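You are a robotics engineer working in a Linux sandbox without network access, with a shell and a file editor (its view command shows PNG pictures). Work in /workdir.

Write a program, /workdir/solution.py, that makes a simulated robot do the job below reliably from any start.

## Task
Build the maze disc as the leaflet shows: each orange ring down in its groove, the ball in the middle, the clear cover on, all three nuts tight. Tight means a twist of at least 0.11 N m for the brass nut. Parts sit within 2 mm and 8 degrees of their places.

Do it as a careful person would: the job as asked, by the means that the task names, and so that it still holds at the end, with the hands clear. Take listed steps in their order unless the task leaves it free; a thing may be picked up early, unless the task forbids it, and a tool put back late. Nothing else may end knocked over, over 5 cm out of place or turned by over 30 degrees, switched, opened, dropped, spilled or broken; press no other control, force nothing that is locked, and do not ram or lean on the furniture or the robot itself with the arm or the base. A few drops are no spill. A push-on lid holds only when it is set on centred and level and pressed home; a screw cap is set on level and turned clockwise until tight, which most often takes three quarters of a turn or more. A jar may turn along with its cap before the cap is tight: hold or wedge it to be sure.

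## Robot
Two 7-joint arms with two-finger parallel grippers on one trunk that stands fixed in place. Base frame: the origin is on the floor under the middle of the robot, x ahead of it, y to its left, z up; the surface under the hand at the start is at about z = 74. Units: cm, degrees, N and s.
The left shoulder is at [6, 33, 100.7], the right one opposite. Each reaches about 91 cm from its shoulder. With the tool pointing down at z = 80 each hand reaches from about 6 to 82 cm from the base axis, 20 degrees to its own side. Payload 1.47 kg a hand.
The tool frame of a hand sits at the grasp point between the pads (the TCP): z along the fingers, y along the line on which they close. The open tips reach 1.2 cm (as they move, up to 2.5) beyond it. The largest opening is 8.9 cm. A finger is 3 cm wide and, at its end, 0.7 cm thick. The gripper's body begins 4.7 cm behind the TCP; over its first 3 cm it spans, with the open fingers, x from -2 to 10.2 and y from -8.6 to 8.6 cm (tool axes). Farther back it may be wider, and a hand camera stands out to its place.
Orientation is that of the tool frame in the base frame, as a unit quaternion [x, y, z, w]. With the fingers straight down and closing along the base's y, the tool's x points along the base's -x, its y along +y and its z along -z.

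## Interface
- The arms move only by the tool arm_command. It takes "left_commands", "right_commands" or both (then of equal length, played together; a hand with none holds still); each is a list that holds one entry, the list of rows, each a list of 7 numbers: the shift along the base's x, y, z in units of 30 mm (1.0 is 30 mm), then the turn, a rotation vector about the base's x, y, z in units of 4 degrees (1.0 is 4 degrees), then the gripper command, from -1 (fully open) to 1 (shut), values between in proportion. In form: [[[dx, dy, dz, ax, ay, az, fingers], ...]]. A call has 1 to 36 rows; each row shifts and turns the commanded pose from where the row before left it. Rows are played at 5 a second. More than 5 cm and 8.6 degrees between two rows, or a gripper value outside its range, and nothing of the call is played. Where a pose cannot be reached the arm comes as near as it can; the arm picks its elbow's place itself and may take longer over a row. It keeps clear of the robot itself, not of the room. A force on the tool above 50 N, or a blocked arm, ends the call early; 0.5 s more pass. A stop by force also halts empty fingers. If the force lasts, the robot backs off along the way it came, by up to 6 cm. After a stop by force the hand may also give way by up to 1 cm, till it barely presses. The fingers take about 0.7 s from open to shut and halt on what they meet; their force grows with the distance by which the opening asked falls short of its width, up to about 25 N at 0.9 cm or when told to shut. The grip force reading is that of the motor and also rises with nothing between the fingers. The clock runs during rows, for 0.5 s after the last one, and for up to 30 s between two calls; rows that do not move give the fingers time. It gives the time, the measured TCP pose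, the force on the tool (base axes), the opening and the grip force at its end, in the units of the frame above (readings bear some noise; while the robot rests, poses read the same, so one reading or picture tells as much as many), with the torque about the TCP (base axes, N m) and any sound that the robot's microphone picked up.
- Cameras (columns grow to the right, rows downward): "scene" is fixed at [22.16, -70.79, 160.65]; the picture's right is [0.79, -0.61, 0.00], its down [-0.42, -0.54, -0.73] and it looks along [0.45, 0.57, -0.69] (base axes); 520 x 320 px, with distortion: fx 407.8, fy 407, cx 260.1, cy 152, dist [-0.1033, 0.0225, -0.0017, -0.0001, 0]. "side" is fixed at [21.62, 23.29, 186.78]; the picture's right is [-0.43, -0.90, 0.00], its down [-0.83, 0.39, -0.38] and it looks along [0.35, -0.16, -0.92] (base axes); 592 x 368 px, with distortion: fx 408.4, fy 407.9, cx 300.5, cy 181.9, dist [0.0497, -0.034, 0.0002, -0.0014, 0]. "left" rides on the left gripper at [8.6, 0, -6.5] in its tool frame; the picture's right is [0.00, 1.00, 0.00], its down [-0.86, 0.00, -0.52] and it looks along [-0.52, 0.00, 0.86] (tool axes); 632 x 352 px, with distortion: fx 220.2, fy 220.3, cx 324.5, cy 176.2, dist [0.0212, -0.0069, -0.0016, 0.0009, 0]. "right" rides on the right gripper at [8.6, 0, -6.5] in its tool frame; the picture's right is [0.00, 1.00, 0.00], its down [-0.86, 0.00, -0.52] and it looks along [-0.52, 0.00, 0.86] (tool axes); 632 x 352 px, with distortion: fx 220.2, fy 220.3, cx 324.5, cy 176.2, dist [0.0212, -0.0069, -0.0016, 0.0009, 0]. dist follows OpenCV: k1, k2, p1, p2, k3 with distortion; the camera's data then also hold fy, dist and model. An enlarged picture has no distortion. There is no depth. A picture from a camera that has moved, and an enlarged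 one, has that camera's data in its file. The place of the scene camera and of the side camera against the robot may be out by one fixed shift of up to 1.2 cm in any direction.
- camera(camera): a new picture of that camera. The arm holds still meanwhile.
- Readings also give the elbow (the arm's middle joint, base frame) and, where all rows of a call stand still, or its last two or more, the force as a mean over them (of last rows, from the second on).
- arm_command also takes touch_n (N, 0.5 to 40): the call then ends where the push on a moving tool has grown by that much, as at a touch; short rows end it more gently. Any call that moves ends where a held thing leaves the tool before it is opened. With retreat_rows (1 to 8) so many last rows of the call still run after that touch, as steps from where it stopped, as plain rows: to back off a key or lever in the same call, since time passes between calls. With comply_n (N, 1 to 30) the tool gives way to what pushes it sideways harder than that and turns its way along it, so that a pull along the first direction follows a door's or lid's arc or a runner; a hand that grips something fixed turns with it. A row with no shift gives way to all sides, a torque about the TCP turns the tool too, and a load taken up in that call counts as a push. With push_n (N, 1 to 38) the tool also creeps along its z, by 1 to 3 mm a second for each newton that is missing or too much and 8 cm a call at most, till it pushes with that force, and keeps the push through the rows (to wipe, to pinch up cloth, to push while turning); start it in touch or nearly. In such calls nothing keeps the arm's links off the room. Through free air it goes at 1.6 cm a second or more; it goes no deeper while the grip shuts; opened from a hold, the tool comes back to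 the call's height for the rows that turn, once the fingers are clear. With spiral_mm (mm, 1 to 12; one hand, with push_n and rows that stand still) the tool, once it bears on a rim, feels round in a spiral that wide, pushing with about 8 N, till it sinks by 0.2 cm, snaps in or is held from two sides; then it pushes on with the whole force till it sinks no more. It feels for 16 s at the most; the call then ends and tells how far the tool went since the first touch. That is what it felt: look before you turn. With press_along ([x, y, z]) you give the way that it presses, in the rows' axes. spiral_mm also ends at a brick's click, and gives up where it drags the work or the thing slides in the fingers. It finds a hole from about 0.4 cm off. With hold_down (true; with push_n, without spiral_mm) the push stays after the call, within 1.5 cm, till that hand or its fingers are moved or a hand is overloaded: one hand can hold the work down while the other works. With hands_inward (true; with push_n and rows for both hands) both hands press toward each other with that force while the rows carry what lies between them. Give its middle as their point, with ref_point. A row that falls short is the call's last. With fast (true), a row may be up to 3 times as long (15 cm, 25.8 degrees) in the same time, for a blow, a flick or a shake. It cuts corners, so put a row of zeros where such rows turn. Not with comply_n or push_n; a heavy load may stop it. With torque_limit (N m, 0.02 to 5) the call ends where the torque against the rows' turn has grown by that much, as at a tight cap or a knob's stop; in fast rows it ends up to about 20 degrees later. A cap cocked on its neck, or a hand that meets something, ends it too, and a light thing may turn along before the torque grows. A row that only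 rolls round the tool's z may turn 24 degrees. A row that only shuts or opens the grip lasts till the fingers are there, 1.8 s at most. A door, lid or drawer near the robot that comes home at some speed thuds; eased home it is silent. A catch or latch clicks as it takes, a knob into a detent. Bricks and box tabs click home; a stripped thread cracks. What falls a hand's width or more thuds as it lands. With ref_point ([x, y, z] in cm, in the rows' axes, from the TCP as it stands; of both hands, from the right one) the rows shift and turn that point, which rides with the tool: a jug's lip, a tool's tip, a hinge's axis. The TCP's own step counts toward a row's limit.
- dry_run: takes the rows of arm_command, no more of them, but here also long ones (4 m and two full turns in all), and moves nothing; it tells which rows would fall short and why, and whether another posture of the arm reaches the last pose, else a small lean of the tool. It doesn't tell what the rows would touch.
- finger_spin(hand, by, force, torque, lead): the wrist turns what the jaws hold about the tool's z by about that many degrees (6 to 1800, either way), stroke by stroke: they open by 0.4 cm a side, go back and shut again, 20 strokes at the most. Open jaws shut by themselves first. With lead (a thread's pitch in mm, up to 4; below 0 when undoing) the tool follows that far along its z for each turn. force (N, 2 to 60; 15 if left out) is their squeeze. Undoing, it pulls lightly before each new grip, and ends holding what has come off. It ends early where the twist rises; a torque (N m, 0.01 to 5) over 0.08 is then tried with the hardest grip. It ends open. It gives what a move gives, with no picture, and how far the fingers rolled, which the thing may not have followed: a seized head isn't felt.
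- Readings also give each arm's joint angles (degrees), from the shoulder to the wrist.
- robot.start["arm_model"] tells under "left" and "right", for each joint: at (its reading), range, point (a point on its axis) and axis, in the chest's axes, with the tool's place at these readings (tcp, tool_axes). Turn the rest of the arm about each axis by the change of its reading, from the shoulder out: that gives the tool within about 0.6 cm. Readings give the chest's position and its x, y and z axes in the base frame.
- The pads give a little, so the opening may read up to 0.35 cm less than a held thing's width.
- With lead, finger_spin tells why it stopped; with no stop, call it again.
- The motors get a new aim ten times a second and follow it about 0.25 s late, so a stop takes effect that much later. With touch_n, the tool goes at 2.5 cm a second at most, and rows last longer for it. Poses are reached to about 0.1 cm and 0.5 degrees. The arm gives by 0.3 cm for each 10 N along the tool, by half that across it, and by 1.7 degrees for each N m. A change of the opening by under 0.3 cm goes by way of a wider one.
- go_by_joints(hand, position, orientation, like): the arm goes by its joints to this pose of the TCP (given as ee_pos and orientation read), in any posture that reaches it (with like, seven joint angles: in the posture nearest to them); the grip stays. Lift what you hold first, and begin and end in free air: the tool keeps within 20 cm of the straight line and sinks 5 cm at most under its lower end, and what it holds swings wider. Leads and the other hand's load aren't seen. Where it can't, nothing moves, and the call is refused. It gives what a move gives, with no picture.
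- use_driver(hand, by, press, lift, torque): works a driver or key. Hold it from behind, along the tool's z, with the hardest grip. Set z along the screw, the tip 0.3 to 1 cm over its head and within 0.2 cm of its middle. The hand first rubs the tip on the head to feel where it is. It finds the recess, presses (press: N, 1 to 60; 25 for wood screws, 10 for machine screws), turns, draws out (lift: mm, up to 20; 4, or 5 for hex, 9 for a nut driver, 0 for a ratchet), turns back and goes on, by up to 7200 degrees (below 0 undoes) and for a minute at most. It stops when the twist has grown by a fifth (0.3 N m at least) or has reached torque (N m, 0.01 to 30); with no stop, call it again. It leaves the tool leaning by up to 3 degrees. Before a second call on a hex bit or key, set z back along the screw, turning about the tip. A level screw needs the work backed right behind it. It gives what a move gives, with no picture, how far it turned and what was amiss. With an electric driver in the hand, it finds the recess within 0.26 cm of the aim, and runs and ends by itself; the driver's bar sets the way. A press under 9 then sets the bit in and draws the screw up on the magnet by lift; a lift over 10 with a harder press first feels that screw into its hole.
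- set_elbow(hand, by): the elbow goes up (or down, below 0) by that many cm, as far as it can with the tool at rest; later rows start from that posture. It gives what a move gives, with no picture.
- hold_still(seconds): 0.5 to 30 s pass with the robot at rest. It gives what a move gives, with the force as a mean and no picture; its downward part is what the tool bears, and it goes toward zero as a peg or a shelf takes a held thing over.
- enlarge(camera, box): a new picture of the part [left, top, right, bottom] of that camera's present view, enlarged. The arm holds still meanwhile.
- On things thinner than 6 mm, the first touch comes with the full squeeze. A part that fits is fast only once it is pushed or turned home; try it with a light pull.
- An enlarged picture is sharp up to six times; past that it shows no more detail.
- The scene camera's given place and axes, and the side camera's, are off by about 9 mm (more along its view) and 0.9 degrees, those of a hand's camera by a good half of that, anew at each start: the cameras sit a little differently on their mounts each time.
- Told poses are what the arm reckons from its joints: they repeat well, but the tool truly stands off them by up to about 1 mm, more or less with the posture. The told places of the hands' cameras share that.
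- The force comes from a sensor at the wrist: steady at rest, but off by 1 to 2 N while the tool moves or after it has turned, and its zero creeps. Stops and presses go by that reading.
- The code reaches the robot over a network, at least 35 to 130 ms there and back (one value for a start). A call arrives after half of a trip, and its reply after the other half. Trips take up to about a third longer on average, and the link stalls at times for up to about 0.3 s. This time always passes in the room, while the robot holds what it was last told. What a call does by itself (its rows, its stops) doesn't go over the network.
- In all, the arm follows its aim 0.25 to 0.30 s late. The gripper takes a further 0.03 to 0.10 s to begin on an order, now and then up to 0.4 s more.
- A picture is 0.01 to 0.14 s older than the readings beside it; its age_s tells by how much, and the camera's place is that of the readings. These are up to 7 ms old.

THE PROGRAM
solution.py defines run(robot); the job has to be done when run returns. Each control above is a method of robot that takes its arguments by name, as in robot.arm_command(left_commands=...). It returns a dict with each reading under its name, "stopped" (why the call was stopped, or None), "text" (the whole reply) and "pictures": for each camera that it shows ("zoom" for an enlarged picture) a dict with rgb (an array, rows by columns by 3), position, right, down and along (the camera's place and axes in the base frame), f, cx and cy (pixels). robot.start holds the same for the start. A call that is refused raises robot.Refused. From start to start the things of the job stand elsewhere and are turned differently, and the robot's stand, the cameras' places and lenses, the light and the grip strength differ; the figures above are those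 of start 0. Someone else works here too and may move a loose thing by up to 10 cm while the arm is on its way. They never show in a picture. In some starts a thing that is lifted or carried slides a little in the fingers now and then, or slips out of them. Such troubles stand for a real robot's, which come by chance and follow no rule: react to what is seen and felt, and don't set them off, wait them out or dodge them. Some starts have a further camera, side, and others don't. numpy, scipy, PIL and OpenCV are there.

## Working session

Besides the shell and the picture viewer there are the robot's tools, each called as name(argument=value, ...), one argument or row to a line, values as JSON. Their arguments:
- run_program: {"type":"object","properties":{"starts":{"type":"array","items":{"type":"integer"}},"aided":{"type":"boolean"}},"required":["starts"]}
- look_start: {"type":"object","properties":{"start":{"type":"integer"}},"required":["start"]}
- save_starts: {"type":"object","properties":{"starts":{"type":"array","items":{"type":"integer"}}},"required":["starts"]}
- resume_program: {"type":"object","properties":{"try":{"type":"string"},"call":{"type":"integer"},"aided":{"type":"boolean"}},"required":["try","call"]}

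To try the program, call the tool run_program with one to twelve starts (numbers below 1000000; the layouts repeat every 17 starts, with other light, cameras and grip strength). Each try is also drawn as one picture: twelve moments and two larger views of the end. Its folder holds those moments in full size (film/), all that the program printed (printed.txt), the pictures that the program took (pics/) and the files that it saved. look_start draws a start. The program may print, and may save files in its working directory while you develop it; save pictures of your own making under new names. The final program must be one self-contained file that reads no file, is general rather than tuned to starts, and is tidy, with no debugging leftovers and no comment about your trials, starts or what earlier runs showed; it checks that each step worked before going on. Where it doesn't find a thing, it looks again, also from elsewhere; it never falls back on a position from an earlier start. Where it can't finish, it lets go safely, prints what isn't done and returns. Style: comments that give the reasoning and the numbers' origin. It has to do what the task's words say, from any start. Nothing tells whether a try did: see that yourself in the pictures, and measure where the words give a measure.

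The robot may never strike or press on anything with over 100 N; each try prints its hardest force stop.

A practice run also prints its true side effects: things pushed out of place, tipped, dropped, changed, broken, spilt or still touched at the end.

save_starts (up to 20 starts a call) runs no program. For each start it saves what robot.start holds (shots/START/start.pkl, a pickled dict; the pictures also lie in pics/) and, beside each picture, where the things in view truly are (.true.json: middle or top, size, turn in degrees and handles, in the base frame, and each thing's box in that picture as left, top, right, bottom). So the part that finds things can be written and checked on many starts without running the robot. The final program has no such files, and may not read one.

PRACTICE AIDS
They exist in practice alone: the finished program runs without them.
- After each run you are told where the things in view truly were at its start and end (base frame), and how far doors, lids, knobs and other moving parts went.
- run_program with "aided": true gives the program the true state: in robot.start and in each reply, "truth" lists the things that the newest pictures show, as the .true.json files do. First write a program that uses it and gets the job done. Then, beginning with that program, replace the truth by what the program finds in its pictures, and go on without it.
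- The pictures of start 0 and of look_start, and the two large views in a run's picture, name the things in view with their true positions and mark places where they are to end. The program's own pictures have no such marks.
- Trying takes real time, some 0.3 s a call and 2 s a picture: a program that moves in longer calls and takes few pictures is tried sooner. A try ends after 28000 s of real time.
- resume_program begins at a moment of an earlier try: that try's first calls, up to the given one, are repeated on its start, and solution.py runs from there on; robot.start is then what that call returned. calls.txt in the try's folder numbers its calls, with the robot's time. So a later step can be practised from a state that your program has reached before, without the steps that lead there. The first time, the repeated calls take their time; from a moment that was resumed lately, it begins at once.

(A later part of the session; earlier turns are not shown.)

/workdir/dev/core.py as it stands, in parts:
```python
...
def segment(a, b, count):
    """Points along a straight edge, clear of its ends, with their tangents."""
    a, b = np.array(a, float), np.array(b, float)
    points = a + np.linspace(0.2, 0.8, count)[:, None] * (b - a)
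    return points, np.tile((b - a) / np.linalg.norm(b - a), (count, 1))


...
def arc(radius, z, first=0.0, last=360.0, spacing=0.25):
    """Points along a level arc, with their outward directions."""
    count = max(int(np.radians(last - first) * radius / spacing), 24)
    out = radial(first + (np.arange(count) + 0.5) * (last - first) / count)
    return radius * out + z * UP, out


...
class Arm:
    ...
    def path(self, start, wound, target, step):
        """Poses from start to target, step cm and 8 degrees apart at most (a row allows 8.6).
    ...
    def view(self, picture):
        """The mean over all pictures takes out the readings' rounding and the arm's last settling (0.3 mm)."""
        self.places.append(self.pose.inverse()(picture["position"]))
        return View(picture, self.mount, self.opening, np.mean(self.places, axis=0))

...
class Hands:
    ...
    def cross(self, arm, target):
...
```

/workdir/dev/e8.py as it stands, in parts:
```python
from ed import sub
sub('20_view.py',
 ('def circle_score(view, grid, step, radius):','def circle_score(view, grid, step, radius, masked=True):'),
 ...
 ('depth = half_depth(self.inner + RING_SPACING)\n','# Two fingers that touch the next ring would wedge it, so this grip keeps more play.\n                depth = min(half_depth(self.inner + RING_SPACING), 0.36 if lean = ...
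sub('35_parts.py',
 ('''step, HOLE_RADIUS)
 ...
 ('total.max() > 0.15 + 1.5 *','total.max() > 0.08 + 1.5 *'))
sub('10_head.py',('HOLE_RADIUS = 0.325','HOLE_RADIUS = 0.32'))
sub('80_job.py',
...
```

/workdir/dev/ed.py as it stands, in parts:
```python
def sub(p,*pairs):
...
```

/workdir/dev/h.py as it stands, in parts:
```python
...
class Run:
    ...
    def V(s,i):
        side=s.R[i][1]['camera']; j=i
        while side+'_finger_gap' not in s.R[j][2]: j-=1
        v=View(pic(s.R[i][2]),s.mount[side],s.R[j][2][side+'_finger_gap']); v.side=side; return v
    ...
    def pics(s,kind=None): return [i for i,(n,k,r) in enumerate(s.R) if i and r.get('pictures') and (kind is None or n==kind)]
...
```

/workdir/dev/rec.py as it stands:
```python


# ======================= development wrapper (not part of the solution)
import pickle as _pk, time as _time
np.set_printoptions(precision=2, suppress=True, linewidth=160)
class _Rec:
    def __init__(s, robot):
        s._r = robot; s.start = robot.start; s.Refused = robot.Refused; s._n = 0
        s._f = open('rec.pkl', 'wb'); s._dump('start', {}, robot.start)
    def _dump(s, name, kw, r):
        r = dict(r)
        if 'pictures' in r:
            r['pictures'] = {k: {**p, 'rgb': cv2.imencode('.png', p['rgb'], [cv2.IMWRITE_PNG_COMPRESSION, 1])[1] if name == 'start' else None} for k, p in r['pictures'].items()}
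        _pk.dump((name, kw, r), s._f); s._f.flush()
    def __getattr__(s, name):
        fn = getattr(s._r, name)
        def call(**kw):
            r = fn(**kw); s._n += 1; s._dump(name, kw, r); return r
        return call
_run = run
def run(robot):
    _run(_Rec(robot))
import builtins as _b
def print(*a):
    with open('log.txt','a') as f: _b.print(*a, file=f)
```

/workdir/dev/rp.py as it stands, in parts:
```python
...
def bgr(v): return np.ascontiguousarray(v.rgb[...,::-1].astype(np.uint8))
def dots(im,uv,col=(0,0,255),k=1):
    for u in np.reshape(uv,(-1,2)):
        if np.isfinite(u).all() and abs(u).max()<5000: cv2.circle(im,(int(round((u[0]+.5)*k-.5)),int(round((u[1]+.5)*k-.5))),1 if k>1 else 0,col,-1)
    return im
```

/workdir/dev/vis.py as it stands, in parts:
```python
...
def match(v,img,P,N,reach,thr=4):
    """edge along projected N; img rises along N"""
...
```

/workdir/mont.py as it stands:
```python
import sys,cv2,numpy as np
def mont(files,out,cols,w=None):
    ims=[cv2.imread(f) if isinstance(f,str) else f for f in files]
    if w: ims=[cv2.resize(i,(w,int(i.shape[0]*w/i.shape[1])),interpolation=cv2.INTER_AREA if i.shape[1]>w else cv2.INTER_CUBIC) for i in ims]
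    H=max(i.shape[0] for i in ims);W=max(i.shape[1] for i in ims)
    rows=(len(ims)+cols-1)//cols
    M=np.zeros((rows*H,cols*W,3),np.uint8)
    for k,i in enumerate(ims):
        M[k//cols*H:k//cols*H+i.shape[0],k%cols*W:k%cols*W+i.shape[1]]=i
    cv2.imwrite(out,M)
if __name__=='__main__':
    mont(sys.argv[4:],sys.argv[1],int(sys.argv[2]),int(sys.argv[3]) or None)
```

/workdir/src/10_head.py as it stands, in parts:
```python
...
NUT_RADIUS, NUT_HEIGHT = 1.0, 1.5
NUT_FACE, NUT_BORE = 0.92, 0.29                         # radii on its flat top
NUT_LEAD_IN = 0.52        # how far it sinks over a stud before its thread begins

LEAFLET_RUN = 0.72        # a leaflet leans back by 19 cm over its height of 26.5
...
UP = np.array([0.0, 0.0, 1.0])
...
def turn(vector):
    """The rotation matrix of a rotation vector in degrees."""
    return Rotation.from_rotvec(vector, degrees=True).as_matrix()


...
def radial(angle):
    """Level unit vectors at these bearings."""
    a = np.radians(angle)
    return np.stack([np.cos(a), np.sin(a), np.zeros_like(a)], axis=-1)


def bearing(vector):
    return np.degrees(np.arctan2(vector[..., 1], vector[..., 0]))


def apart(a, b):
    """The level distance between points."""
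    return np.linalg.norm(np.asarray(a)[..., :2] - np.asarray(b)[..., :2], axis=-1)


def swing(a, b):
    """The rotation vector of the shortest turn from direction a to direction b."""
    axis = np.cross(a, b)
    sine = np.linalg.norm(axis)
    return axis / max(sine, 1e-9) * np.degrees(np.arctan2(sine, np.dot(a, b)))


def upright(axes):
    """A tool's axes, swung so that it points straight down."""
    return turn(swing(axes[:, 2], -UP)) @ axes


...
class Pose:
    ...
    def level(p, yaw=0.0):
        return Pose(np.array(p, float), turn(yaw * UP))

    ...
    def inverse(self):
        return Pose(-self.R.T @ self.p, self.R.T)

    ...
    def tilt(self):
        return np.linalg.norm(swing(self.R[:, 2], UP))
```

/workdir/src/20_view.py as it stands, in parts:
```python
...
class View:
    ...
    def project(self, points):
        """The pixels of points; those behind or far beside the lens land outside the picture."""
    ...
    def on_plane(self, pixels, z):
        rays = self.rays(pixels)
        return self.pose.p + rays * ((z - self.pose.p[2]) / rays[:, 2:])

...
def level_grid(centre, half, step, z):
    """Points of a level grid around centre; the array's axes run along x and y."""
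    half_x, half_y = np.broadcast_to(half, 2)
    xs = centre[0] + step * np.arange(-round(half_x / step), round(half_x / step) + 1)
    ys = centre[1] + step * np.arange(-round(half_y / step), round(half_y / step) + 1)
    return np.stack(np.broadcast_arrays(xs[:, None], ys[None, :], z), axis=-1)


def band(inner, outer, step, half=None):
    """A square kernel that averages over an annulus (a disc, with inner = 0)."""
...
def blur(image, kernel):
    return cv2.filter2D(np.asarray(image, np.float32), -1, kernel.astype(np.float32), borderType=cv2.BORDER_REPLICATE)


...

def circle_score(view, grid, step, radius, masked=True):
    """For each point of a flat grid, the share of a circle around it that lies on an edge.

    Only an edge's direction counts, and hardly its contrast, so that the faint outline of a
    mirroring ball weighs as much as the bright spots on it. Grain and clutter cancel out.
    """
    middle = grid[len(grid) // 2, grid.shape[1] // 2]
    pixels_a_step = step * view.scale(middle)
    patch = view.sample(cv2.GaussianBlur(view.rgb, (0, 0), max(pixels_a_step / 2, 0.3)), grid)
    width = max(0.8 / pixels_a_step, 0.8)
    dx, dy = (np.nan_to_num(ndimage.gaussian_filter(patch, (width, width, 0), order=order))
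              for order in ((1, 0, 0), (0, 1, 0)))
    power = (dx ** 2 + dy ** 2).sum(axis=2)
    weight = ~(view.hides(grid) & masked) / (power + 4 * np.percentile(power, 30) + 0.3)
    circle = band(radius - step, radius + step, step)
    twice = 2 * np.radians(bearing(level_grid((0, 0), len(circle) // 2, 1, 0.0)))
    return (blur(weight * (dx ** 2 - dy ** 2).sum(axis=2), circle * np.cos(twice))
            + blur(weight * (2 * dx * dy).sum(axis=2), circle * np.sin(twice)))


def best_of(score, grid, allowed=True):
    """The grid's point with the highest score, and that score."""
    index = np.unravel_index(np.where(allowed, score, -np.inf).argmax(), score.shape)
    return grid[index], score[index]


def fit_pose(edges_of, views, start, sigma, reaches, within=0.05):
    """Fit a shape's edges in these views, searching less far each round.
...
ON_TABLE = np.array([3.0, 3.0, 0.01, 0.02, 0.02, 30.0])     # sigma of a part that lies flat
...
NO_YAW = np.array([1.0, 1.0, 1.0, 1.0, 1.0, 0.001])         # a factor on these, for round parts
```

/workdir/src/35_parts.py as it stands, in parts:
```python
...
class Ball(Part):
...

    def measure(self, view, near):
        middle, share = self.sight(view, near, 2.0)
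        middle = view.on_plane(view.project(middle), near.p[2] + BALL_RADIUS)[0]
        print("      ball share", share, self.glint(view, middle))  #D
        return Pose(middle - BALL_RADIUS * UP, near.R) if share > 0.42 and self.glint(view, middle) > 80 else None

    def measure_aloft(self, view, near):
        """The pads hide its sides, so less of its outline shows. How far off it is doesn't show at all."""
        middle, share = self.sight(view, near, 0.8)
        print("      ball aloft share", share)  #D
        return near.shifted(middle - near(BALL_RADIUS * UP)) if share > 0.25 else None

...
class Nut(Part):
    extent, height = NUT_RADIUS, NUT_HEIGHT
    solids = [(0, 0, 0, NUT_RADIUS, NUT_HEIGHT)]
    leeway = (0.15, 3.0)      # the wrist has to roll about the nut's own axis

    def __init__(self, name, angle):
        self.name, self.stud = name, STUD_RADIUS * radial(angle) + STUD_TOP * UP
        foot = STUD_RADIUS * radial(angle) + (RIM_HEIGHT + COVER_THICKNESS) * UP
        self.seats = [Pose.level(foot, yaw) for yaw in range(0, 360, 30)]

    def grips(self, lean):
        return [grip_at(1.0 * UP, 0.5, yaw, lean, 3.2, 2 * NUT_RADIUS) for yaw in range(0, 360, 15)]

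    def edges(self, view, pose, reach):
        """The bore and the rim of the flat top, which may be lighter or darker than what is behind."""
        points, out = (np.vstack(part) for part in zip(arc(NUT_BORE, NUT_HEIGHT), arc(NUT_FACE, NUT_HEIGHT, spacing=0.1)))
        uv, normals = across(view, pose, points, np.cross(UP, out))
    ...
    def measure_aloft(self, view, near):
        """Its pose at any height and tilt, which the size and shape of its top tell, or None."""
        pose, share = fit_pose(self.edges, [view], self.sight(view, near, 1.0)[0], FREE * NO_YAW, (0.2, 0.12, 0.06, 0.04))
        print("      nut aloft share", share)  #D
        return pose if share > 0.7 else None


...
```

```bash
cd /workdir && ls runs/029_start91 runs/029_start91/pics | head -60; grep -E "TRIAL|JOINTS|upright|take|hand did" runs/029_start91/log.txt runs/029_start91/printed.txt | cut -c1-260; cat dev/h.py; cat mk.sh
```

```text
runs/029_start91:
calls.txt
film
film.png
log.txt
pics
printed.txt
rec.pkl
solution.py

runs/029_start91/pics:
334_zoom.json
334_zoom.png
350_left.json
350_left.png
352_zoom.json
352_zoom.png
354_zoom.json
354_zoom.png
356_left.json
356_left.png
357_zoom.json
357_zoom.png
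358_zoom.json
358_zoom.png
359_zoom.json
359_zoom.png
360_zoom.json
360_zoom.png
361_zoom.json
361_zoom.png
364_zoom.json
364_zoom.png
376_zoom.json
376_zoom.png
389_left.json
389_left.png
391_zoom.json
391_zoom.png
393_zoom.json
393_zoom.png
408_left.json
408_left.png
412_zoom.json
412_zoom.png
415_zoom.json
415_zoom.png
runs/029_start91/log.txt:  take nut 1 left at [75.55 30.73 76.99] lean 0 winding 227 slack 2.9 t=537.5
runs/029_start91/log.txt:JOINTS [-13.9, 47.7, 47.8, 109.6, 6.7, 46.3, -110.7] [30.28, 35.01, 117.8]
runs/029_start91/log.txt:TRIAL 0 -40 3.1 0 0 {'centre': [43.9, -2.7, 74.9], 'size': [2.0, 2.0, 1.5], 'yaw': 42.0, 'tilt': 52, 'foot_top_z': [73.5, 76.3]} 1.3
runs/029_start91/log.txt:   upright share 0.39865524
runs/029_start91/log.txt:   upright share 0.49228656
runs/029_start91/log.txt:  take nut 2 left at [80.26 36.3  77.03] lean -40 winding 117 slack 3.6 t=585.8
runs/029_start91/log.txt:  take nut 2 left at [62.44 47.95 77.  ] lean 0 winding 159 slack 14.1 t=614.0
runs/029_start91/log.txt:JOINTS [-23.2, 32.8, -30.2, 124.1, 65.1, 79.9, -160.7] [23.01, 43.22, 122.9]
runs/029_start91/log.txt:TRIAL 1 -55 2.9 0 0 {'centre': [43.2, 49.7, 74.7], 'size': [2.0, 2.0, 1.5], 'yaw': -110.0, 'tilt': 0, 'foot_top_z': [74.0, 75.5]} 2.6
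runs/029_start91/log.txt:   upright share 0.98158836
runs/029_start91/log.txt:  take nut 2 left at [43.23 49.7  77.  ] lean 0 winding 186 slack 31.7 t=646.3
runs/029_start91/log.txt:JOINTS [75.2, -54.6, -129.2, 122.6, 20.7, 57.6, -133.9] [3.3, 59.0, 114.98]
runs/029_start91/log.txt:TRIAL 2 -68 2.9 0 0 {'centre': [41.0, 49.5, 75.0], 'size': [2.0, 2.0, 1.5], 'yaw': 26.0, 'tilt': 90, 'foot_top_z': [73.6, 76.4]} 2.7
runs/029_start91/log.txt:   upright share 0.45798564
runs/029_start91/log.txt:   upright share 0.41766942
from rp import *
import core
from core import *
class Run:
    def __init__(s,d):
        s.d=d; s.R=records(d); L=open(f'/workdir/runs/{d}/log.txt').read()
        s.log=L; s.mount={'left':np.zeros(6),'right':np.zeros(6)}
        for side,x in re.findall(r'calibrated (\w+) \[([^\]]*)\]',L): s.mount[side]=np.array(x.split(),float)
        g=re.findall(r'calibrated (?:\w+ )?\[[^\]]*\] \[([^\]]*)\] (\S+)',L)
        if g: s.dish=Pose.level(np.array(g[-1][0].split(),float),float(g[-1][1]))
        m=[np.array(x.split(),float) for x in re.findall(r'calibrated \[([^\]]*)\]',L)]
        if len(m)>1: s.mount=dict(zip(('left','right'),m if [k['camera'] for n,k,r in s.R if n=='enlarge'][0]=='left' else m[::-1]))
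        s.start=int(d.split('start')[1].split('_')[0])
    def V(s,i):
        side=s.R[i][1]['camera']; j=i
        while side+'_finger_gap' not in s.R[j][2]: j-=1
        v=View(pic(s.R[i][2]),s.mount[side],s.R[j][2][side+'_finger_gap']); v.side=side; return v
    def clock(s,i):
        while 'clock' not in s.R[i][2]: i-=1
        return s.R[i][2]['clock']
    def fitted(s): return {n:float(t) for n,t in re.findall(r'FITTED (.*) t=(\S+)',s.log)}
    def show(s,I,cols=3,w=632,out='/workdir/dev/o.png'): os.system(f'cd /workdir; python3 mont.py {out} {cols} {w} '+' '.join(list(s.R[i][2]['pictures'].values())[0]['file'] for i in I))
    def calls(s,t0,t1,side='left'):
        for i,(n,k,r) in enumerate(s.R):
            if i and t0<=s.clock(i)<=t1:
                if 'left_ee_pos' not in r: print(i,n); continue
                rows=k.get(side+'_commands',[[]])[0]
                print(i,n[:6],r['clock'],len(rows),rows and round(rows[-1][6],2),{a:b for a,b in k.items() if a in('touch_n','push_n','spiral_mm')} or '',r[side+'_ee_pos'],r[side+'_finger_gap'],r[side+'_grip_force'],r[side+'_ft_force'],r.get('sound') or '',(r['stopped'] or '')[:70])
    def pics(s,kind=None): return [i for i,(n,k,r) in enumerate(s.R) if i and r.get('pictures') and (kind is None or n==kind)]
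def overlay(v,e,pose,k=2):
    im=cv2.resize(bgr(v),None,fx=k,fy=k,interpolation=cv2.INTER_CUBIC)
    ok=abs(e.misfit(pose))<max(.05,.8/e.scale)
    dots(im,e.pixels[ok],(255,0,0),k); dots(im,e.pixels[~ok],(255,0,255),k); return im
def surveys():
    for d in sorted(glob.glob('/workdir/runs/01[12]_start*')):
        r=Run(os.path.basename(d)); r.notes=pickle.load(open(d+'/notes.pkl','rb')); yield r
#!/bin/bash
# mk.sh        -> solution.py with debugging lines and recorder;  mk.sh final -> without
cat src/[1-8]*.py > dev/core.py
if [ "$1" = final ]; then grep -v '#D$' dev/core.py > solution.py
else cat dev/core.py $1 dev/rec.py > solution.py; fi
python3 -m pyflakes solution.py 2>/dev/null; python3 -m py_compile solution.py
```

```bash
cd /workdir && python3 mont.py dev/o.png 2 632 runs/029_start91/pics/{352,354,412,415}_zoom.png && ls runs/025_start93/pics | tail -30 | tr '\n' ' '; cat dev/x_drop.py; ls start0/pics; cat shots/0/*left*.true.json 2>/dev/null | head -5
```

```text
742_left.json 742_left.png 743_zoom.json 743_zoom.png 745_zoom.json 745_zoom.png 752_zoom.json 752_zoom.png 754_zoom.json 754_zoom.png 756_zoom.json 756_zoom.png 758_zoom.json 758_zoom.png 766_zoom.json 766_zoom.png 769_left.json 769_left.png 770_zoom.json 770_zoom.png 772_zoom.json 772_zoom.png 778_zoom.json 778_zoom.png 780_zoom.json 780_zoom.png 782_zoom.json 782_zoom.png 784_zoom.json 784_zoom.png _present=Job.present
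def _dropping(self, part, height):
    arm,b=self.builder,self.bench
    for d in DROPS:
        if part.name.startswith(d[0]):
            DROPS.remove(d); _,at,z,v=d
            p=arm.pose.p.copy() if at is None else np.r_[b.dish.p[:2]+at,0]
            p[2]=b.table+z
            if at is not None:
                hand=Pose.tool(p,arm.yaw_for(p,np.clip(arm.wound(),30,330)))
                hand=hand.shifted(np.r_[(p-(hand@arm.load.held).p)[:2],0])
                self.travel(arm,hand)
            step=np.r_[np.array(v)/5,0,0,0,0]
            rows=[[*map(float,step/[3,3,3,4,4,4]),1.0 if i<2 else float(1-2*(arm.load.grip.width+1.5)/8.9)] for i in range(6)]
            r=self.link.call('arm_command',**{arm.side+'_commands':[rows]})
            arm.fingers=rows[-1][6]
            arm.play(np.zeros((6,6)))
            print('DROPPED',part.name,arm.pose.p,r.get('sound'),r['stopped'],self.link.readings['clock'])
            self.link.call('camera',camera='scene')
            raise Trouble('dropped on purpose')
    return _present(self,part,height)
Job.present=_dropping
_fetch=Job.fetch
def _until(self,part):
    if part.name==UNTIL: raise Hopeless('end of the test')
    return _fetch(self,part)
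Job.fetch=_until
000_left.json
000_left.png
000_right.json
000_right.png
000_scene.json
000_scene.png
000_side.json
000_side.png
```

View /workdir/dev/o.png

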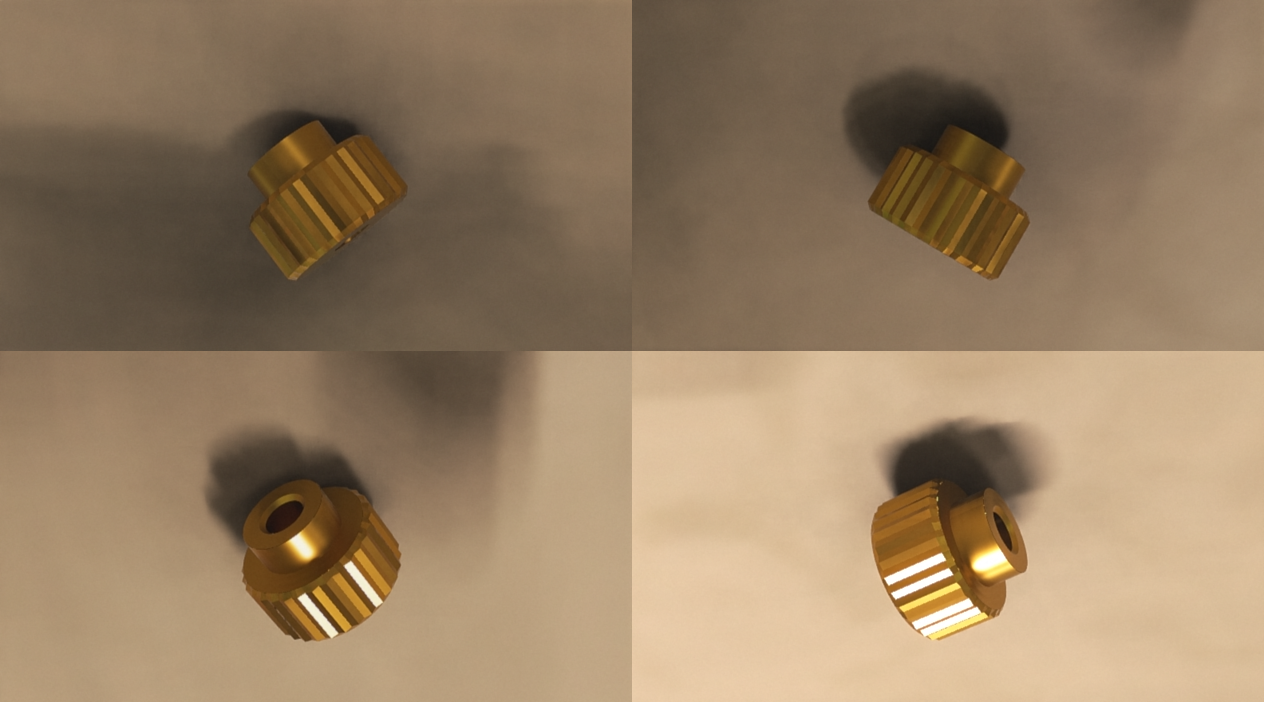

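```bash
cd /workdir && cat dev/rp.py | head -40; cat dev/rec.py; cat > dev/n1.py <<'E'
import re,glob,numpy as np
ident=[];take=[];al=[]
for f in sorted(glob.glob('/workdir/runs/02[1-5]_*/log.txt')):
    L=open(f).read().split('\n')
    for i,l in enumerate(L):
        m=re.match(r'\s+nut share (\S+)',l)
        if m:
            s=float(m[1]); nx=L[i+1]
            (take if 'look' in nx else ident).append((round(s,2),f.split('/')[3]))
        m=re.match(r'\s+nut aloft share (\S+)',l)
        if m: al.append((round(float(m[1]),2),f.split('/')[3]))
print(len(ident),np.histogram([s for s,_ in ident],np.arange(0,1.01,.05))[0]); print([x for x in ident if .6<x[0]<.9])
print(len(take),sorted(take)[:25]); print(len(al),sorted(al)[:20])
E
python3 dev/n1.py
```

```text
import pickle,glob,cv2,numpy as np,sys,json,re,os
sys.path.insert(0,'/workdir'); from mont import mont
np.set_printoptions(precision=2,suppress=True,linewidth=170)
def records(d):
    d='/workdir/runs/'+d; out=[]
    files=[f for f in sorted(glob.glob(d+'/pics/*.png'),key=lambda f:int(os.path.basename(f).split('_')[0])) if not os.path.basename(f).startswith('000_')]
    with open(d+'/rec.pkl','rb') as f:
        while True:
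            try: name,kw,r=pickle.load(f)
            except Exception: break
            for k,p in r.get('pictures',{}).items():
                if name=='start': p['rgb']=cv2.imdecode(p['rgb'],1)
                else: p['file']=files.pop(0)
            out.append((name,kw,r))
    return out
def pic(r):
    p=dict(list(r['pictures'].values())[0]); p['rgb']=cv2.imread(p['file'])[...,::-1].copy(); return p
class Refused(Exception): pass
class End(BaseException): pass
class Replay:
    Refused=Refused
    def __init__(s,d): s.R=records(d); s.start=s.R[0][2]; s.i=0
    def __getattr__(s,name):
        def call(**kw):
            s.i+=1
            if s.i>=len(s.R): raise End('end of record')
            n,k,r=s.R[s.i]
            if n!=name: raise End(f'call {s.i}: recorded {n}, asked {name}')
            if r.get('pictures'): r=dict(r,pictures={list(r['pictures'])[0]:pic(r)})
            return r
        return call
def views(d):
    import core
    m=pickle.load(open(f'/workdir/runs/{d}/cal.pkl','rb')); out=[]
    for n,k,r in records(d)[1:]:
        if r.get('pictures'):
            v=core.View(pic(r),m[0] if k['camera']=='left' else m[1],8.89); v.side=k['camera']; v.kind=n; out.append(v)
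    return out,core.Pose.level(m[2],m[3])
def truth(s):
    sys.path.insert(0,'/workdir'); import tr


# ======================= development wrapper (not part of the solution)
import pickle as _pk, time as _time
np.set_printoptions(precision=2, suppress=True, linewidth=160)
class _Rec:
    def __init__(s, robot):
        s._r = robot; s.start = robot.start; s.Refused = robot.Refused; s._n = 0
        s._f = open('rec.pkl', 'wb'); s._dump('start', {}, robot.start)
    def _dump(s, name, kw, r):
        r = dict(r)
        if 'pictures' in r:
            r['pictures'] = {k: {**p, 'rgb': cv2.imencode('.png', p['rgb'], [cv2.IMWRITE_PNG_COMPRESSION, 1])[1] if name == 'start' else None} for k, p in r['pictures'].items()}
        _pk.dump((name, kw, r), s._f); s._f.flush()
    def __getattr__(s, name):
        fn = getattr(s._r, name)
        def call(**kw):
            r = fn(**kw); s._n += 1; s._dump(name, kw, r); return r
        return call
_run = run
def run(robot):
    _run(_Rec(robot))
import builtins as _b
def print(*a):
    with open('log.txt','a') as f: _b.print(*a, file=f)
339 [  0   0  32   5  40 110  40   9   6   3   2   0   1   0   0   0   0   0
   0  91]
[(0.61, '025_start89')]
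90 [(0.19, '025_start93'), (0.43, '025_start93'), (0.5, '025_start93'), (0.51, '025_start93'), (0.52, '025_start93'), (0.53, '025_start93'), (0.53, '025_start93'), (0.53, '025_start93'), (0.55, '025_start93'), (0.56, '025_start93'), (0.56, '025_start93'), (0.57, '025_start93'), (0.58, '025_start93'), (0.59, '025_start93'), (0.6, '025_start93'), (0.61, '025_start93'), (0.61, '025_start93'), (0.64, '025_start93'), (0.65, '025_start93'), (0.65, '025_start93'), (0.65, '025_start93'), (0.66, '025_start93'), (0.66, '025_start93'), (0.67, '025_start93'), (0.67, '025_start93')]
82 [(0.34, '025_start93'), (0.46, '025_start93'), (0.53, '025_start93'), (0.53, '025_start93'), (0.54, '025_start93'), (0.54, '025_start93'), (0.56, '025_start93'), (0.57, '025_start93'), (0.58, '025_start93'), (0.59, '025_start93'), (0.59, '025_start93'), (0.59, '025_start93'), (0.59, '025_start93'), (0.61, '025_start93'), (0.61, '025_start93'), (0.61, '025_start93'), (0.62, '025_start93'), (0.62, '025_start93'), (0.62, '025_start93'), (0.62, '025_start93')]
```

```bash
cd /workdir && sed -i 's/^print(len(take).*/f=lambda X:[x for x in X if "93" not in x[1]]\nprint(len(f(take)),sorted(f(take))[:8]); print(len(f(al)),sorted(f(al))[:12]); print(max(x for x in take if "93" in x[1] and x[0]<.9),[x[0] for x in sorted(al) if "93" in x[1]])/' dev/n1.py && python3 dev/n1.py | tail -3; grep -n "nut" runs/026_start84/log.txt runs/027_start84/log.txt | cut -c1-200 | head -30; ls runs/026_start84/pics runs/027_start84/pics | grep png | tr '\n' ' '
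```

```text
50 [(0.88, '024_start84'), (0.91, '021_start85'), (0.92, '021_start80'), (0.99, '021_start81'), (0.99, '021_start84'), (0.99, '021_start84'), (0.99, '021_start84'), (0.99, '021_start85')]
41 [(0.85, '021_start85'), (0.93, '021_start80'), (0.93, '025_start92'), (0.94, '025_start94'), (0.97, '021_start84'), (0.97, '025_start89'), (0.97, '025_start94'), (0.97, '025_start95'), (0.98, '025_start87'), (0.98, '025_start92'), (0.98, '025_start95'), (1.0, '021_start80')]
(0.75, '025_start93') [0.34, 0.46, 0.53, 0.53, 0.54, 0.54, 0.56, 0.57, 0.58, 0.59, 0.59, 0.59, 0.59, 0.61, 0.61, 0.61, 0.62, 0.62, 0.62, 0.62, 0.63, 0.63, 0.63, 0.63, 0.63, 0.64, 0.64, 0.64, 0.64, 0.64, 0.65, 0.66, 0.66, 0.67, 0.68, 0.68, 0.69, 0.69, 0.7, 0.76, 1.0]
runs/026_start84/log.txt:1:  take nut 1 left at [67.32 42.57 77.06] lean 0 winding 156 slack 10.4 t=492.8
runs/026_start84/log.txt:2:      nut share 0.9940187
runs/026_start84/log.txt:10:  take nut 2 left at [72.98 29.79 77.06] lean 0 winding 228 slack 5.4 t=526.3
runs/026_start84/log.txt:11:      nut share 0.99663067
runs/026_start84/log.txt:17:Not fitted: nut 1, nut 2, nut 3.
runs/027_start84/log.txt:1:  take nut 1 left at [67.32 42.57 77.06] lean 0 winding 156 slack 10.4 t=492.8
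runs/027_start84/log.txt:2:      nut share 0.99481857
runs/027_start84/log.txt:10:  take nut 2 left at [72.98 29.79 77.06] lean 0 winding 228 slack 5.4 t=527.9
runs/027_start84/log.txt:11:      nut share 0.9953702
runs/027_start84/log.txt:19:      nut share 0.55079323
runs/027_start84/log.txt:20:    identify nut 1 [40.18 -5.81 74.02] None
runs/027_start84/log.txt:21:  take nut 3 left at [76.57  3.81 77.21] lean -20 winding 202 slack 3.4 t=570.0
runs/027_start84/log.txt:22:      nut share 0.99221027
runs/027_start84/log.txt:27:  put down nut 3 [52.52 -6.1  74.02] -17
runs/027_start84/log.txt:28:  take nut 3 left at [52.52 -6.1  77.06] lean 0 winding 143 slack 11.7 t=594.4
runs/027_start84/log.txt:29:      nut share 0.99476373
runs/027_start84/log.txt:37:Not fitted: nut 1, nut 2, nut 3.
316_zoom.png 328_left.png 330_zoom.png 332_zoom.png 334_zoom.png 317_zoom.png 330_left.png 332_zoom.png 334_zoom.png 336_zoom.png 348_left.png 350_zoom.png 352_zoom.png 354_left.png 355_zoom.png 357_zoom.png 370_zoom.png 382_left.png 384_zoom.png 386_zoom.png 
```

```bash
cd /workdir && cat dev/ed.py && cat > dev/e1.py <<'E'
from ed import sub
sub('10_head.py',
('''NUT_FACE, NUT_BORE = 0.92, 0.29                         # radii on its flat top
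''','''NUT_FACE, NUT_BORE = 0.92, 0.29                         # radii on its flat top
NUT_COLLAR = 0.55         # both the radius and the height of the collar under its knurl
'''),
('''        return np.linalg.norm(swing(self.R[:, 2], UP))
''','''        return np.degrees(np.arctan2(np.hypot(*self.R[:2, 2]), self.R[2, 2]))
'''))
sub('20_view.py',
('''def circle_score(view, grid, step, radius, masked=True):
    """For each point of a flat grid, the share of a circle around it that lies on an edge.
''','''def edge_field(view, grid, step, masked=True):
    """The direction across the edges on a flat grid, as the cosine and the sine of twice its angle.
'''),
('''    circle = band(radius - step, radius + step, step)
    twice = 2 * np.radians(bearing(level_grid((0, 0), len(circle) // 2, 1, 0.0)))
    return (blur(weight * (dx ** 2 - dy ** 2).sum(axis=2), circle * np.cos(twice))
            + blur(weight * (2 * dx * dy).sum(axis=2), circle * np.sin(twice)))
''','''    return weight * (dx ** 2 - dy ** 2).sum(axis=2), weight * (2 * dx * dy).sum(axis=2)


def circle_score(view, grid, step, radius, masked=True):
    """For each point of a flat grid, the share of a circle around it that lies on an edge."""
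    cosine, sine = edge_field(view, grid, step, masked)
    circle = band(radius - step, radius + step, step)
    twice = 2 * np.radians(bearing(level_grid((0, 0), len(circle) // 2, 1, 0.0)))
    return blur(cosine, circle * np.cos(twice)) + blur(sine, circle * np.sin(twice))


def contour_score(field, step, points, tangents):
    """Likewise for any contour in the plane of an edge field. The tangents' lengths weigh its points."""
    half = int(abs(points).max() / step) + 3
    cells, weights = tuple(np.round(points / step).astype(int).T + half), np.linalg.norm(tangents, axis=1)
    twice, score = 2 * np.radians(bearing(tangents) + 90), 0.0
    for image, part in zip(field, (np.cos(twice), np.sin(twice))):
        kernel = np.zeros((2 * half + 1, 2 * half + 1))
        np.add.at(kernel, cells, part * weights / weights.sum())
        score = score + blur(image, kernel)
    return score
'''))
sub('35_parts.py',
('''    leeway = (0.15, 3.0)      # the wrist has to roll about the nut's own axis
''','''    leeway = (0.15, 3.0)      # the wrist has to roll about the nut's own axis
    middle = (NUT_COLLAR + NUT_HEIGHT) / 2 * UP       # of its knurl
    # The tilts at which it rests, with the height of that middle: upright, and after a fall
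    # on collar and knurl, on its knurl, or upside down.
    rests = {0: 1.02, 52: 1.07, 90: 1.0, 180: 0.48}
'''),
(('''    def measure(self, view, near):
        pose, share = self.sight(view, Pose.level(near.p, near.yaw), 2.0)''','''    def measure_aloft(self, view, near):
        """Its pose at any height and tilt'''),
'''    def ground_under(self, pose):
        """The point under its knurl's middle, on whatever it lies on."""
        return pose(self.middle) - self.rests[min(self.rests, key=lambda tilt: abs(tilt - pose.tilt))] * UP

    def contours(self, toward):
        """The edges that show from that direction (in its own frame), with the steps along them."""
        lines = []
        for radius, z in ((NUT_BORE, 0.0), (NUT_COLLAR, 0.0), (NUT_RADIUS - 0.03, NUT_COLLAR + 0.03),
                          (NUT_RADIUS - 0.04, NUT_HEIGHT - 0.03), (NUT_BORE, NUT_HEIGHT)):
            points, out = arc(radius, z, spacing=0.07)
            lines.append((points, np.cross(UP, out)))
        for side in radial(bearing(toward) + np.array([90, -90])):
            lines.append(segment(NUT_COLLAR * side, NUT_COLLAR * (side + UP), 7))
            lines.append(segment(NUT_RADIUS * side + NUT_COLLAR * UP, NUT_RADIUS * side + NUT_HEIGHT * UP, 12))
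        points, tangents = (np.vstack(part) for part in zip(*lines))
        sight = points[:, None] + np.arange(0.1, 2.5, 0.05)[:, None] * toward
        radius = np.where(sight[..., 2] > NUT_COLLAR + 0.05, NUT_RADIUS, NUT_COLLAR)
        shown = ~((apart(sight, (0, 0)) < radius - 0.05) & (abs(sight[..., 2] - NUT_HEIGHT / 2) < NUT_HEIGHT / 2 - 0.05)).any(axis=1)
        return points[shown], tangents[shown]

    def fallen(self, view, ground, within):
        """The best of all the ways in which it may lie near that point on the ground, and how well that matches."""
        facing, step = view.facing(ground + UP), 0.04
        flat = level_grid((0, 0), within + 1.4, step, 0.0)
        field, allowed, found = edge_field(view, facing(flat), step), apart(flat, (0, 0)) < within, []
        for tilt, height in self.rests.items():
            for heading in range(0, 360, 5) if tilt % 180 else [0]:
                axes = turn(heading * UP) @ turn([0.0, tilt, 0.0])
                points, tangents = self.contours(facing.R[:, 2] @ axes)
                onto = axes.T @ facing.R[:, :2]
                shift, share = best_of(contour_score(field, step, (points - self.middle) @ onto, tangents @ onto), flat, allowed)
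                found.append((share, shift, axes, height))
        share, shift, axes, height = max(found, key=lambda entry: entry[0])
        self.table = {t: round(float(max(f[0] for f in found if f[3] == h)), 2) for t, h in self.rests.items()}  #D
        print("      nut fallen", self.table)  #D
        middle = view.on_plane(view.project(facing(shift)), ground[2] + height)[0]
        return Pose(middle - axes @ self.middle, axes), share

    def measure(self, view, near):
        """From straight above, a nut that is upside down passes as upright. The slanted look before a grip tells."""
        ground = self.ground_under(near)
        pose, share = self.sight(view, Pose.level(ground, near.yaw), 2.0)
        print("      nut share", share)  #D
        if share > 0.82:
            return fit_pose(self.edges, [view], pose, ON_TABLE * NO_YAW, (0.06,))[0]
        pose, share = self.fallen(view, ground, 2.0)
        return pose if share > 0.6 else None

'''),
('''        print("      nut aloft share", share)  #D
        return pose if share > 0.7 else None''','''        print("      nut aloft share", share)  #D
        return pose if share > 0.8 else None'''))
E
cd dev && python3 e1.py && cd .. && ./mk.sh && cat > dev/n2.py <<'E'
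from h import *
import time
core.print=lambda *a:None
nut=Nut('n',0); ims=[]
def test(r,i,p):
    v=r.V(i); t=time.process_time()
    if p is None: p=v.on_plane([[v.width/2,v.height/2]],74.75)[0]
    g=np.r_[p[:2],74.0]
    s=nut.sight(v,Pose.level(g),2.0)[1]; pose,sh=nut.fallen(v,g,2.0)
    print(r.d,i,'up %.2f'%s,nut.table,round(pose.tilt),round(bearing(pose.R[:,2])),pose(.75*UP),'view %.0f'%v.facing(g).tilt,'%.1fs'%(time.process_time()-t))
    im=bgr(v).copy(); e=pose.inverse()(v.pose.p); pts,_=nut.contours(e/np.linalg.norm(e)); dots(im,v.project(pose(pts)),(255,0,0),1)
    c=v.project(pose(nut.middle)).astype(int); im=cv2.copyMakeBorder(im,150,150,150,150,0)[c[1]+20:c[1]+280,c[0]+20:c[0]+280]; ims.append(im)
def idx(r,n): return [i for i in r.pics() if os.path.basename(list(r.R[i][2]['pictures'].values())[0]['file']).startswith(f'{n}_')][0]
r=Run('029_start91'); r.mount=Run('025_start91').mount
for n,p in ((352,(43.9,-2.7)),(354,(43.9,-2.7)),(391,(43.2,49.7)),(412,(41,49.5)),(415,(41,49.5))): test(r,idx(r,n),np.array(p))
r=Run('027_start84'); r.mount=Run('021_start84').mount
for n in (332,334,350,352,355,384,386): test(r,idx(r,n),None)
r=Run('025_start93')
for n in (743,745,766): test(r,idx(r,n),None)
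cv2.imwrite('o.png',np.vstack([np.hstack(ims[k:k+5]) for k in (0,5,10)]))
E
cd dev && python3 n2.py
```

```text
def sub(p,*pairs):
    p='/workdir/src/'+p; s=open(p).read()
    for a,b in pairs:
        if isinstance(a,tuple):
            i=s.index(a[0]); j=s.index(a[1],i) if a[1] else len(s); s=s[:i]+b+s[j:]
        else:
            assert s.count(a)==1,(p,s.count(a),a); s=s.replace(a,b)
    open(p,'w').write(s)
029_start91 20 up 0.40 {0: 0.52, 52: 0.63, 90: 0.54, 180: 0.44} 52 65 [43.76 -2.79 74.9 ] view 41 0.7s
029_start91 22 up 0.49 {0: 0.47, 52: 0.59, 90: 0.5, 180: 0.39} 52 65 [43.77 -2.79 74.9 ] view 40 0.8s
029_start91 57 up 0.97 {0: 0.78, 52: 0.64, 90: 0.54, 180: 0.6} 0 0 [43.24 49.68 74.74] view 41 0.7s
029_start91 77 up 0.48 {0: 0.5, 52: 0.58, 90: 0.63, 180: 0.48} 90 115 [40.96 49.41 75.  ] view 40 0.7s
029_start91 79 up 0.45 {0: 0.49, 52: 0.55, 90: 0.61, 180: 0.44} 90 115 [41.   49.41 75.  ] view 40 0.7s
027_start84 17 up 0.36 {0: 0.73, 52: 0.76, 90: 0.63, 180: 0.78} 180 0 [40.59 -5.71 74.76] view 39 0.7s
027_start84 19 up 0.35 {0: 0.74, 52: 0.71, 90: 0.61, 180: 0.83} 180 0 [40.58 -5.66 74.76] view 39 0.7s
027_start84 34 up 0.37 {0: 0.73, 52: 0.75, 90: 0.67, 180: 0.83} 180 0 [46.98 39.61 74.76] view 39 0.7s
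027_start84 36 up 0.38 {0: 0.78, 52: 0.71, 90: 0.6, 180: 0.81} 180 0 [46.93 39.66 74.76] view 40 0.7s
027_start84 39 up 0.54 {0: 0.79, 52: 0.7, 90: 0.57, 180: 0.81} 180 0 [40.53 -5.44 74.76] view 39 0.7s
027_start84 66 up 0.37 {0: 0.71, 52: 0.74, 90: 0.64, 180: 0.83} 180 0 [38.55 31.82 74.76] view 39 0.7s
027_start84 68 up 0.39 {0: 0.79, 52: 0.7, 90: 0.57, 180: 0.83} 180 0 [38.57 31.86 74.76] view 39 0.7s
025_start93 687 up 0.98 {0: 0.96, 52: 0.7, 90: 0.42, 180: 0.89} 0 0 [45.29 59.09 74.74] view 1 0.7s
025_start93 689 up 0.69 {0: 0.76, 52: 0.71, 90: 0.46, 180: 0.77} 180 0 [45.26 59.09 74.76] view 27 0.7s
025_start93 710 up 0.67 {0: 0.77, 52: 0.67, 90: 0.47, 180: 0.78} 180 0 [45.24 59.02 74.76] view 27 0.7s
```

View /workdir/dev/o.png

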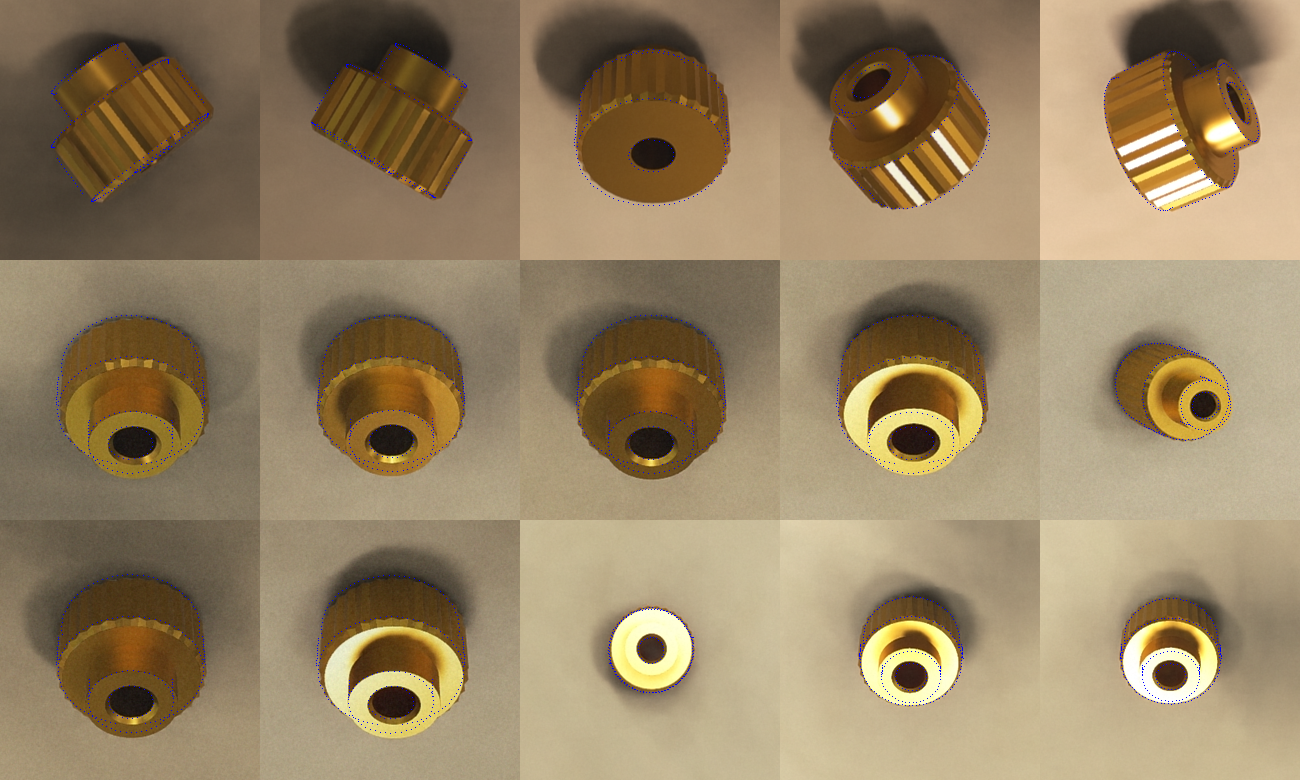

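```bash
cd /workdir/dev && cat > n3.py <<'E'
from h import *
core.print=lambda *a:None
nut=Nut('n',0)
def idx(r,n): return [i for i in r.pics() if os.path.basename(list(r.R[i][2]['pictures'].values())[0]['file']).startswith(f'{n}_')][0]
C=[]
r=Run('029_start91'); r.mount=Run('025_start91').mount
for n,p,t,h in ((352,(43.9,-2.7),52,65),(354,(43.9,-2.7),52,65),(391,(43.2,49.7),0,0),(412,(41,49.5),90,115),(415,(41,49.5),90,115)): C.append((r.V(idx(r,n)),np.array(p),t,h))
r=Run('027_start84'); r.mount=Run('021_start84').mount
for n in (332,350,355,386): C.append((r.V(idx(r,n)),None,180,0))
r=Run('025_start93')
for n in (745,766): C.append((r.V(idx(r,n)),None,180,0))
F=[]
for v,p,t,h in C:
    if p is None: p=v.on_plane([[v.width/2,v.height/2]],74.75)[0]
    g=np.r_[p[:2],74.0]; pose,_=nut.fallen(v,g,2.0); facing=v.facing(pose(nut.middle)); flat=level_grid((0,0),1.7,0.04,0)
    F.append((edge_field(v,facing(flat),0.04),flat,facing,np.linalg.norm(v.pose.p-facing.p),t,h))
def contours(P,toward):
    cr,cz,r1,z1,r2,z2,b,bw,rs=P; lines=[]
    for radius,z,w in ((b,0,bw),(cr,cz,1),(r1,z1,1),(r2,z2,1),(NUT_BORE,1.5,bw)):
        pts,out=arc(radius,z,spacing=.07); lines.append((pts,w*np.cross(UP,out)))
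    for side in radial(bearing(toward)+np.array([90,-90])):
        lines.append(segment(cr*side,cr*side+.55*UP,7)); lines.append(segment(rs*side+.55*UP,rs*side+1.5*UP,12))
    points,tangents=(np.vstack(x) for x in zip(*lines))
    sight = points[:, None] + np.arange(0.1, 2.5, 0.05)[:, None] * toward
    radius = np.where(sight[..., 2] > z1+0.03, NUT_RADIUS, NUT_COLLAR)
    shown = ~((apart(sight, (0, 0)) < radius - 0.05) & (abs(sight[..., 2] - .75) < .7)).any(axis=1)
    return points[shown],tangents[shown]
def sc(P,f,t,h):
    field,flat,facing,D,_,_=f; axes=turn(h*UP)@turn([0.,t,0]); pts,tg=contours(P,facing.R[:,2]@axes); onto=axes.T@facing.R
    q=(pts-nut.middle)@onto; return contour_score(field,.04,q[:,:2]*D/(D-q[:,2:]),(tg@onto)[:,:2])[apart(flat,(0,0))<.35].max()
def tot(P): return np.mean([sc(P,f,f[4],f[5]) for f in F])
P=np.array([.55,0,.97,.58,.96,1.47,.29,1,1.0]); print(tot(P))
for it in range(3):
    for k in (0,1,2,3,4,5,6,8):
        P=max((P+d*np.eye(9)[k] for d in (0,-.02,.02,-.04,.04)),key=tot)
    print(P,tot(P))
for bw in (1,2,3):
    P[7]=bw; print('bw',bw)
    for f in F: print(f[4],{t:round(float(max(sc(P,f,t,h) for h in (range(0,360,10) if t%180 else [0]))),2) for t in (0,52,90,180)})
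E
python3 n3.py
```

```text
0.71219593
[ 0.57 -0.02  0.93  0.54  0.98  1.51  0.31  1.    1.  ] 0.7595659
[ 0.57 -0.02  0.91  0.54  1.    1.51  0.35  1.    1.  ] 0.76898766
[0.57 0.02 0.91 0.54 1.   1.51 0.37 1.   1.  ] 0.77334976
bw 1
52 {0: 0.35, 52: 0.62, 90: 0.47, 180: 0.28}
52 {0: 0.28, 52: 0.61, 90: 0.45, 180: 0.19}
0 {0: 0.85, 52: 0.73, 90: 0.55, 180: 0.53}
90 {0: 0.44, 52: 0.48, 90: 0.66, 180: 0.38}
90 {0: 0.43, 52: 0.51, 90: 0.66, 180: 0.4}
180 {0: 0.62, 52: 0.68, 90: 0.54, 180: 0.77}
180 {0: 0.69, 52: 0.7, 90: 0.6, 180: 0.73}
180 {0: 0.66, 52: 0.72, 90: 0.55, 180: 0.85}
180 {0: 0.68, 52: 0.69, 90: 0.54, 180: 0.84}
180 {0: 0.64, 52: 0.65, 90: 0.44, 180: 0.82}
180 {0: 0.67, 52: 0.59, 90: 0.45, 180: 0.8}
bw 2
52 {0: 0.32, 52: 0.61, 90: 0.45, 180: 0.27}
52 {0: 0.28, 52: 0.61, 90: 0.45, 180: 0.18}
0 {0: 0.85, 52: 0.63, 90: 0.51, 180: 0.51}
90 {0: 0.36, 52: 0.54, 90: 0.64, 180: 0.35}
90 {0: 0.39, 52: 0.49, 90: 0.67, 180: 0.4}
180 {0: 0.53, 52: 0.61, 90: 0.5, 180: 0.78}
180 {0: 0.58, 52: 0.63, 90: 0.57, 180: 0.73}
180 {0: 0.58, 52: 0.68, 90: 0.49, 180: 0.86}
180 {0: 0.6, 52: 0.66, 90: 0.5, 180: 0.86}
180 {0: 0.55, 52: 0.6, 90: 0.48, 180: 0.84}
180 {0: 0.58, 52: 0.55, 90: 0.5, 180: 0.83}
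bw 3
52 {0: 0.31, 52: 0.61, 90: 0.45, 180: 0.26}
52 {0: 0.28, 52: 0.61, 90: 0.45, 180: 0.18}
0 {0: 0.86, 52: 0.56, 90: 0.53, 180: 0.5}
90 {0: 0.31, 52: 0.58, 90: 0.63, 180: 0.32}
90 {0: 0.37, 52: 0.52, 90: 0.67, 180: 0.39}
180 {0: 0.47, 52: 0.57, 90: 0.51, 180: 0.78}
180 {0: 0.49, 52: 0.59, 90: 0.54, 180: 0.74}
180 {0: 0.59, 52: 0.65, 90: 0.47, 180: 0.88}
180 {0: 0.54, 52: 0.64, 90: 0.5, 180: 0.87}
180 {0: 0.6, 52: 0.57, 90: 0.51, 180: 0.86}
180 {0: 0.57, 52: 0.52, 90: 0.53, 180: 0.84}
```

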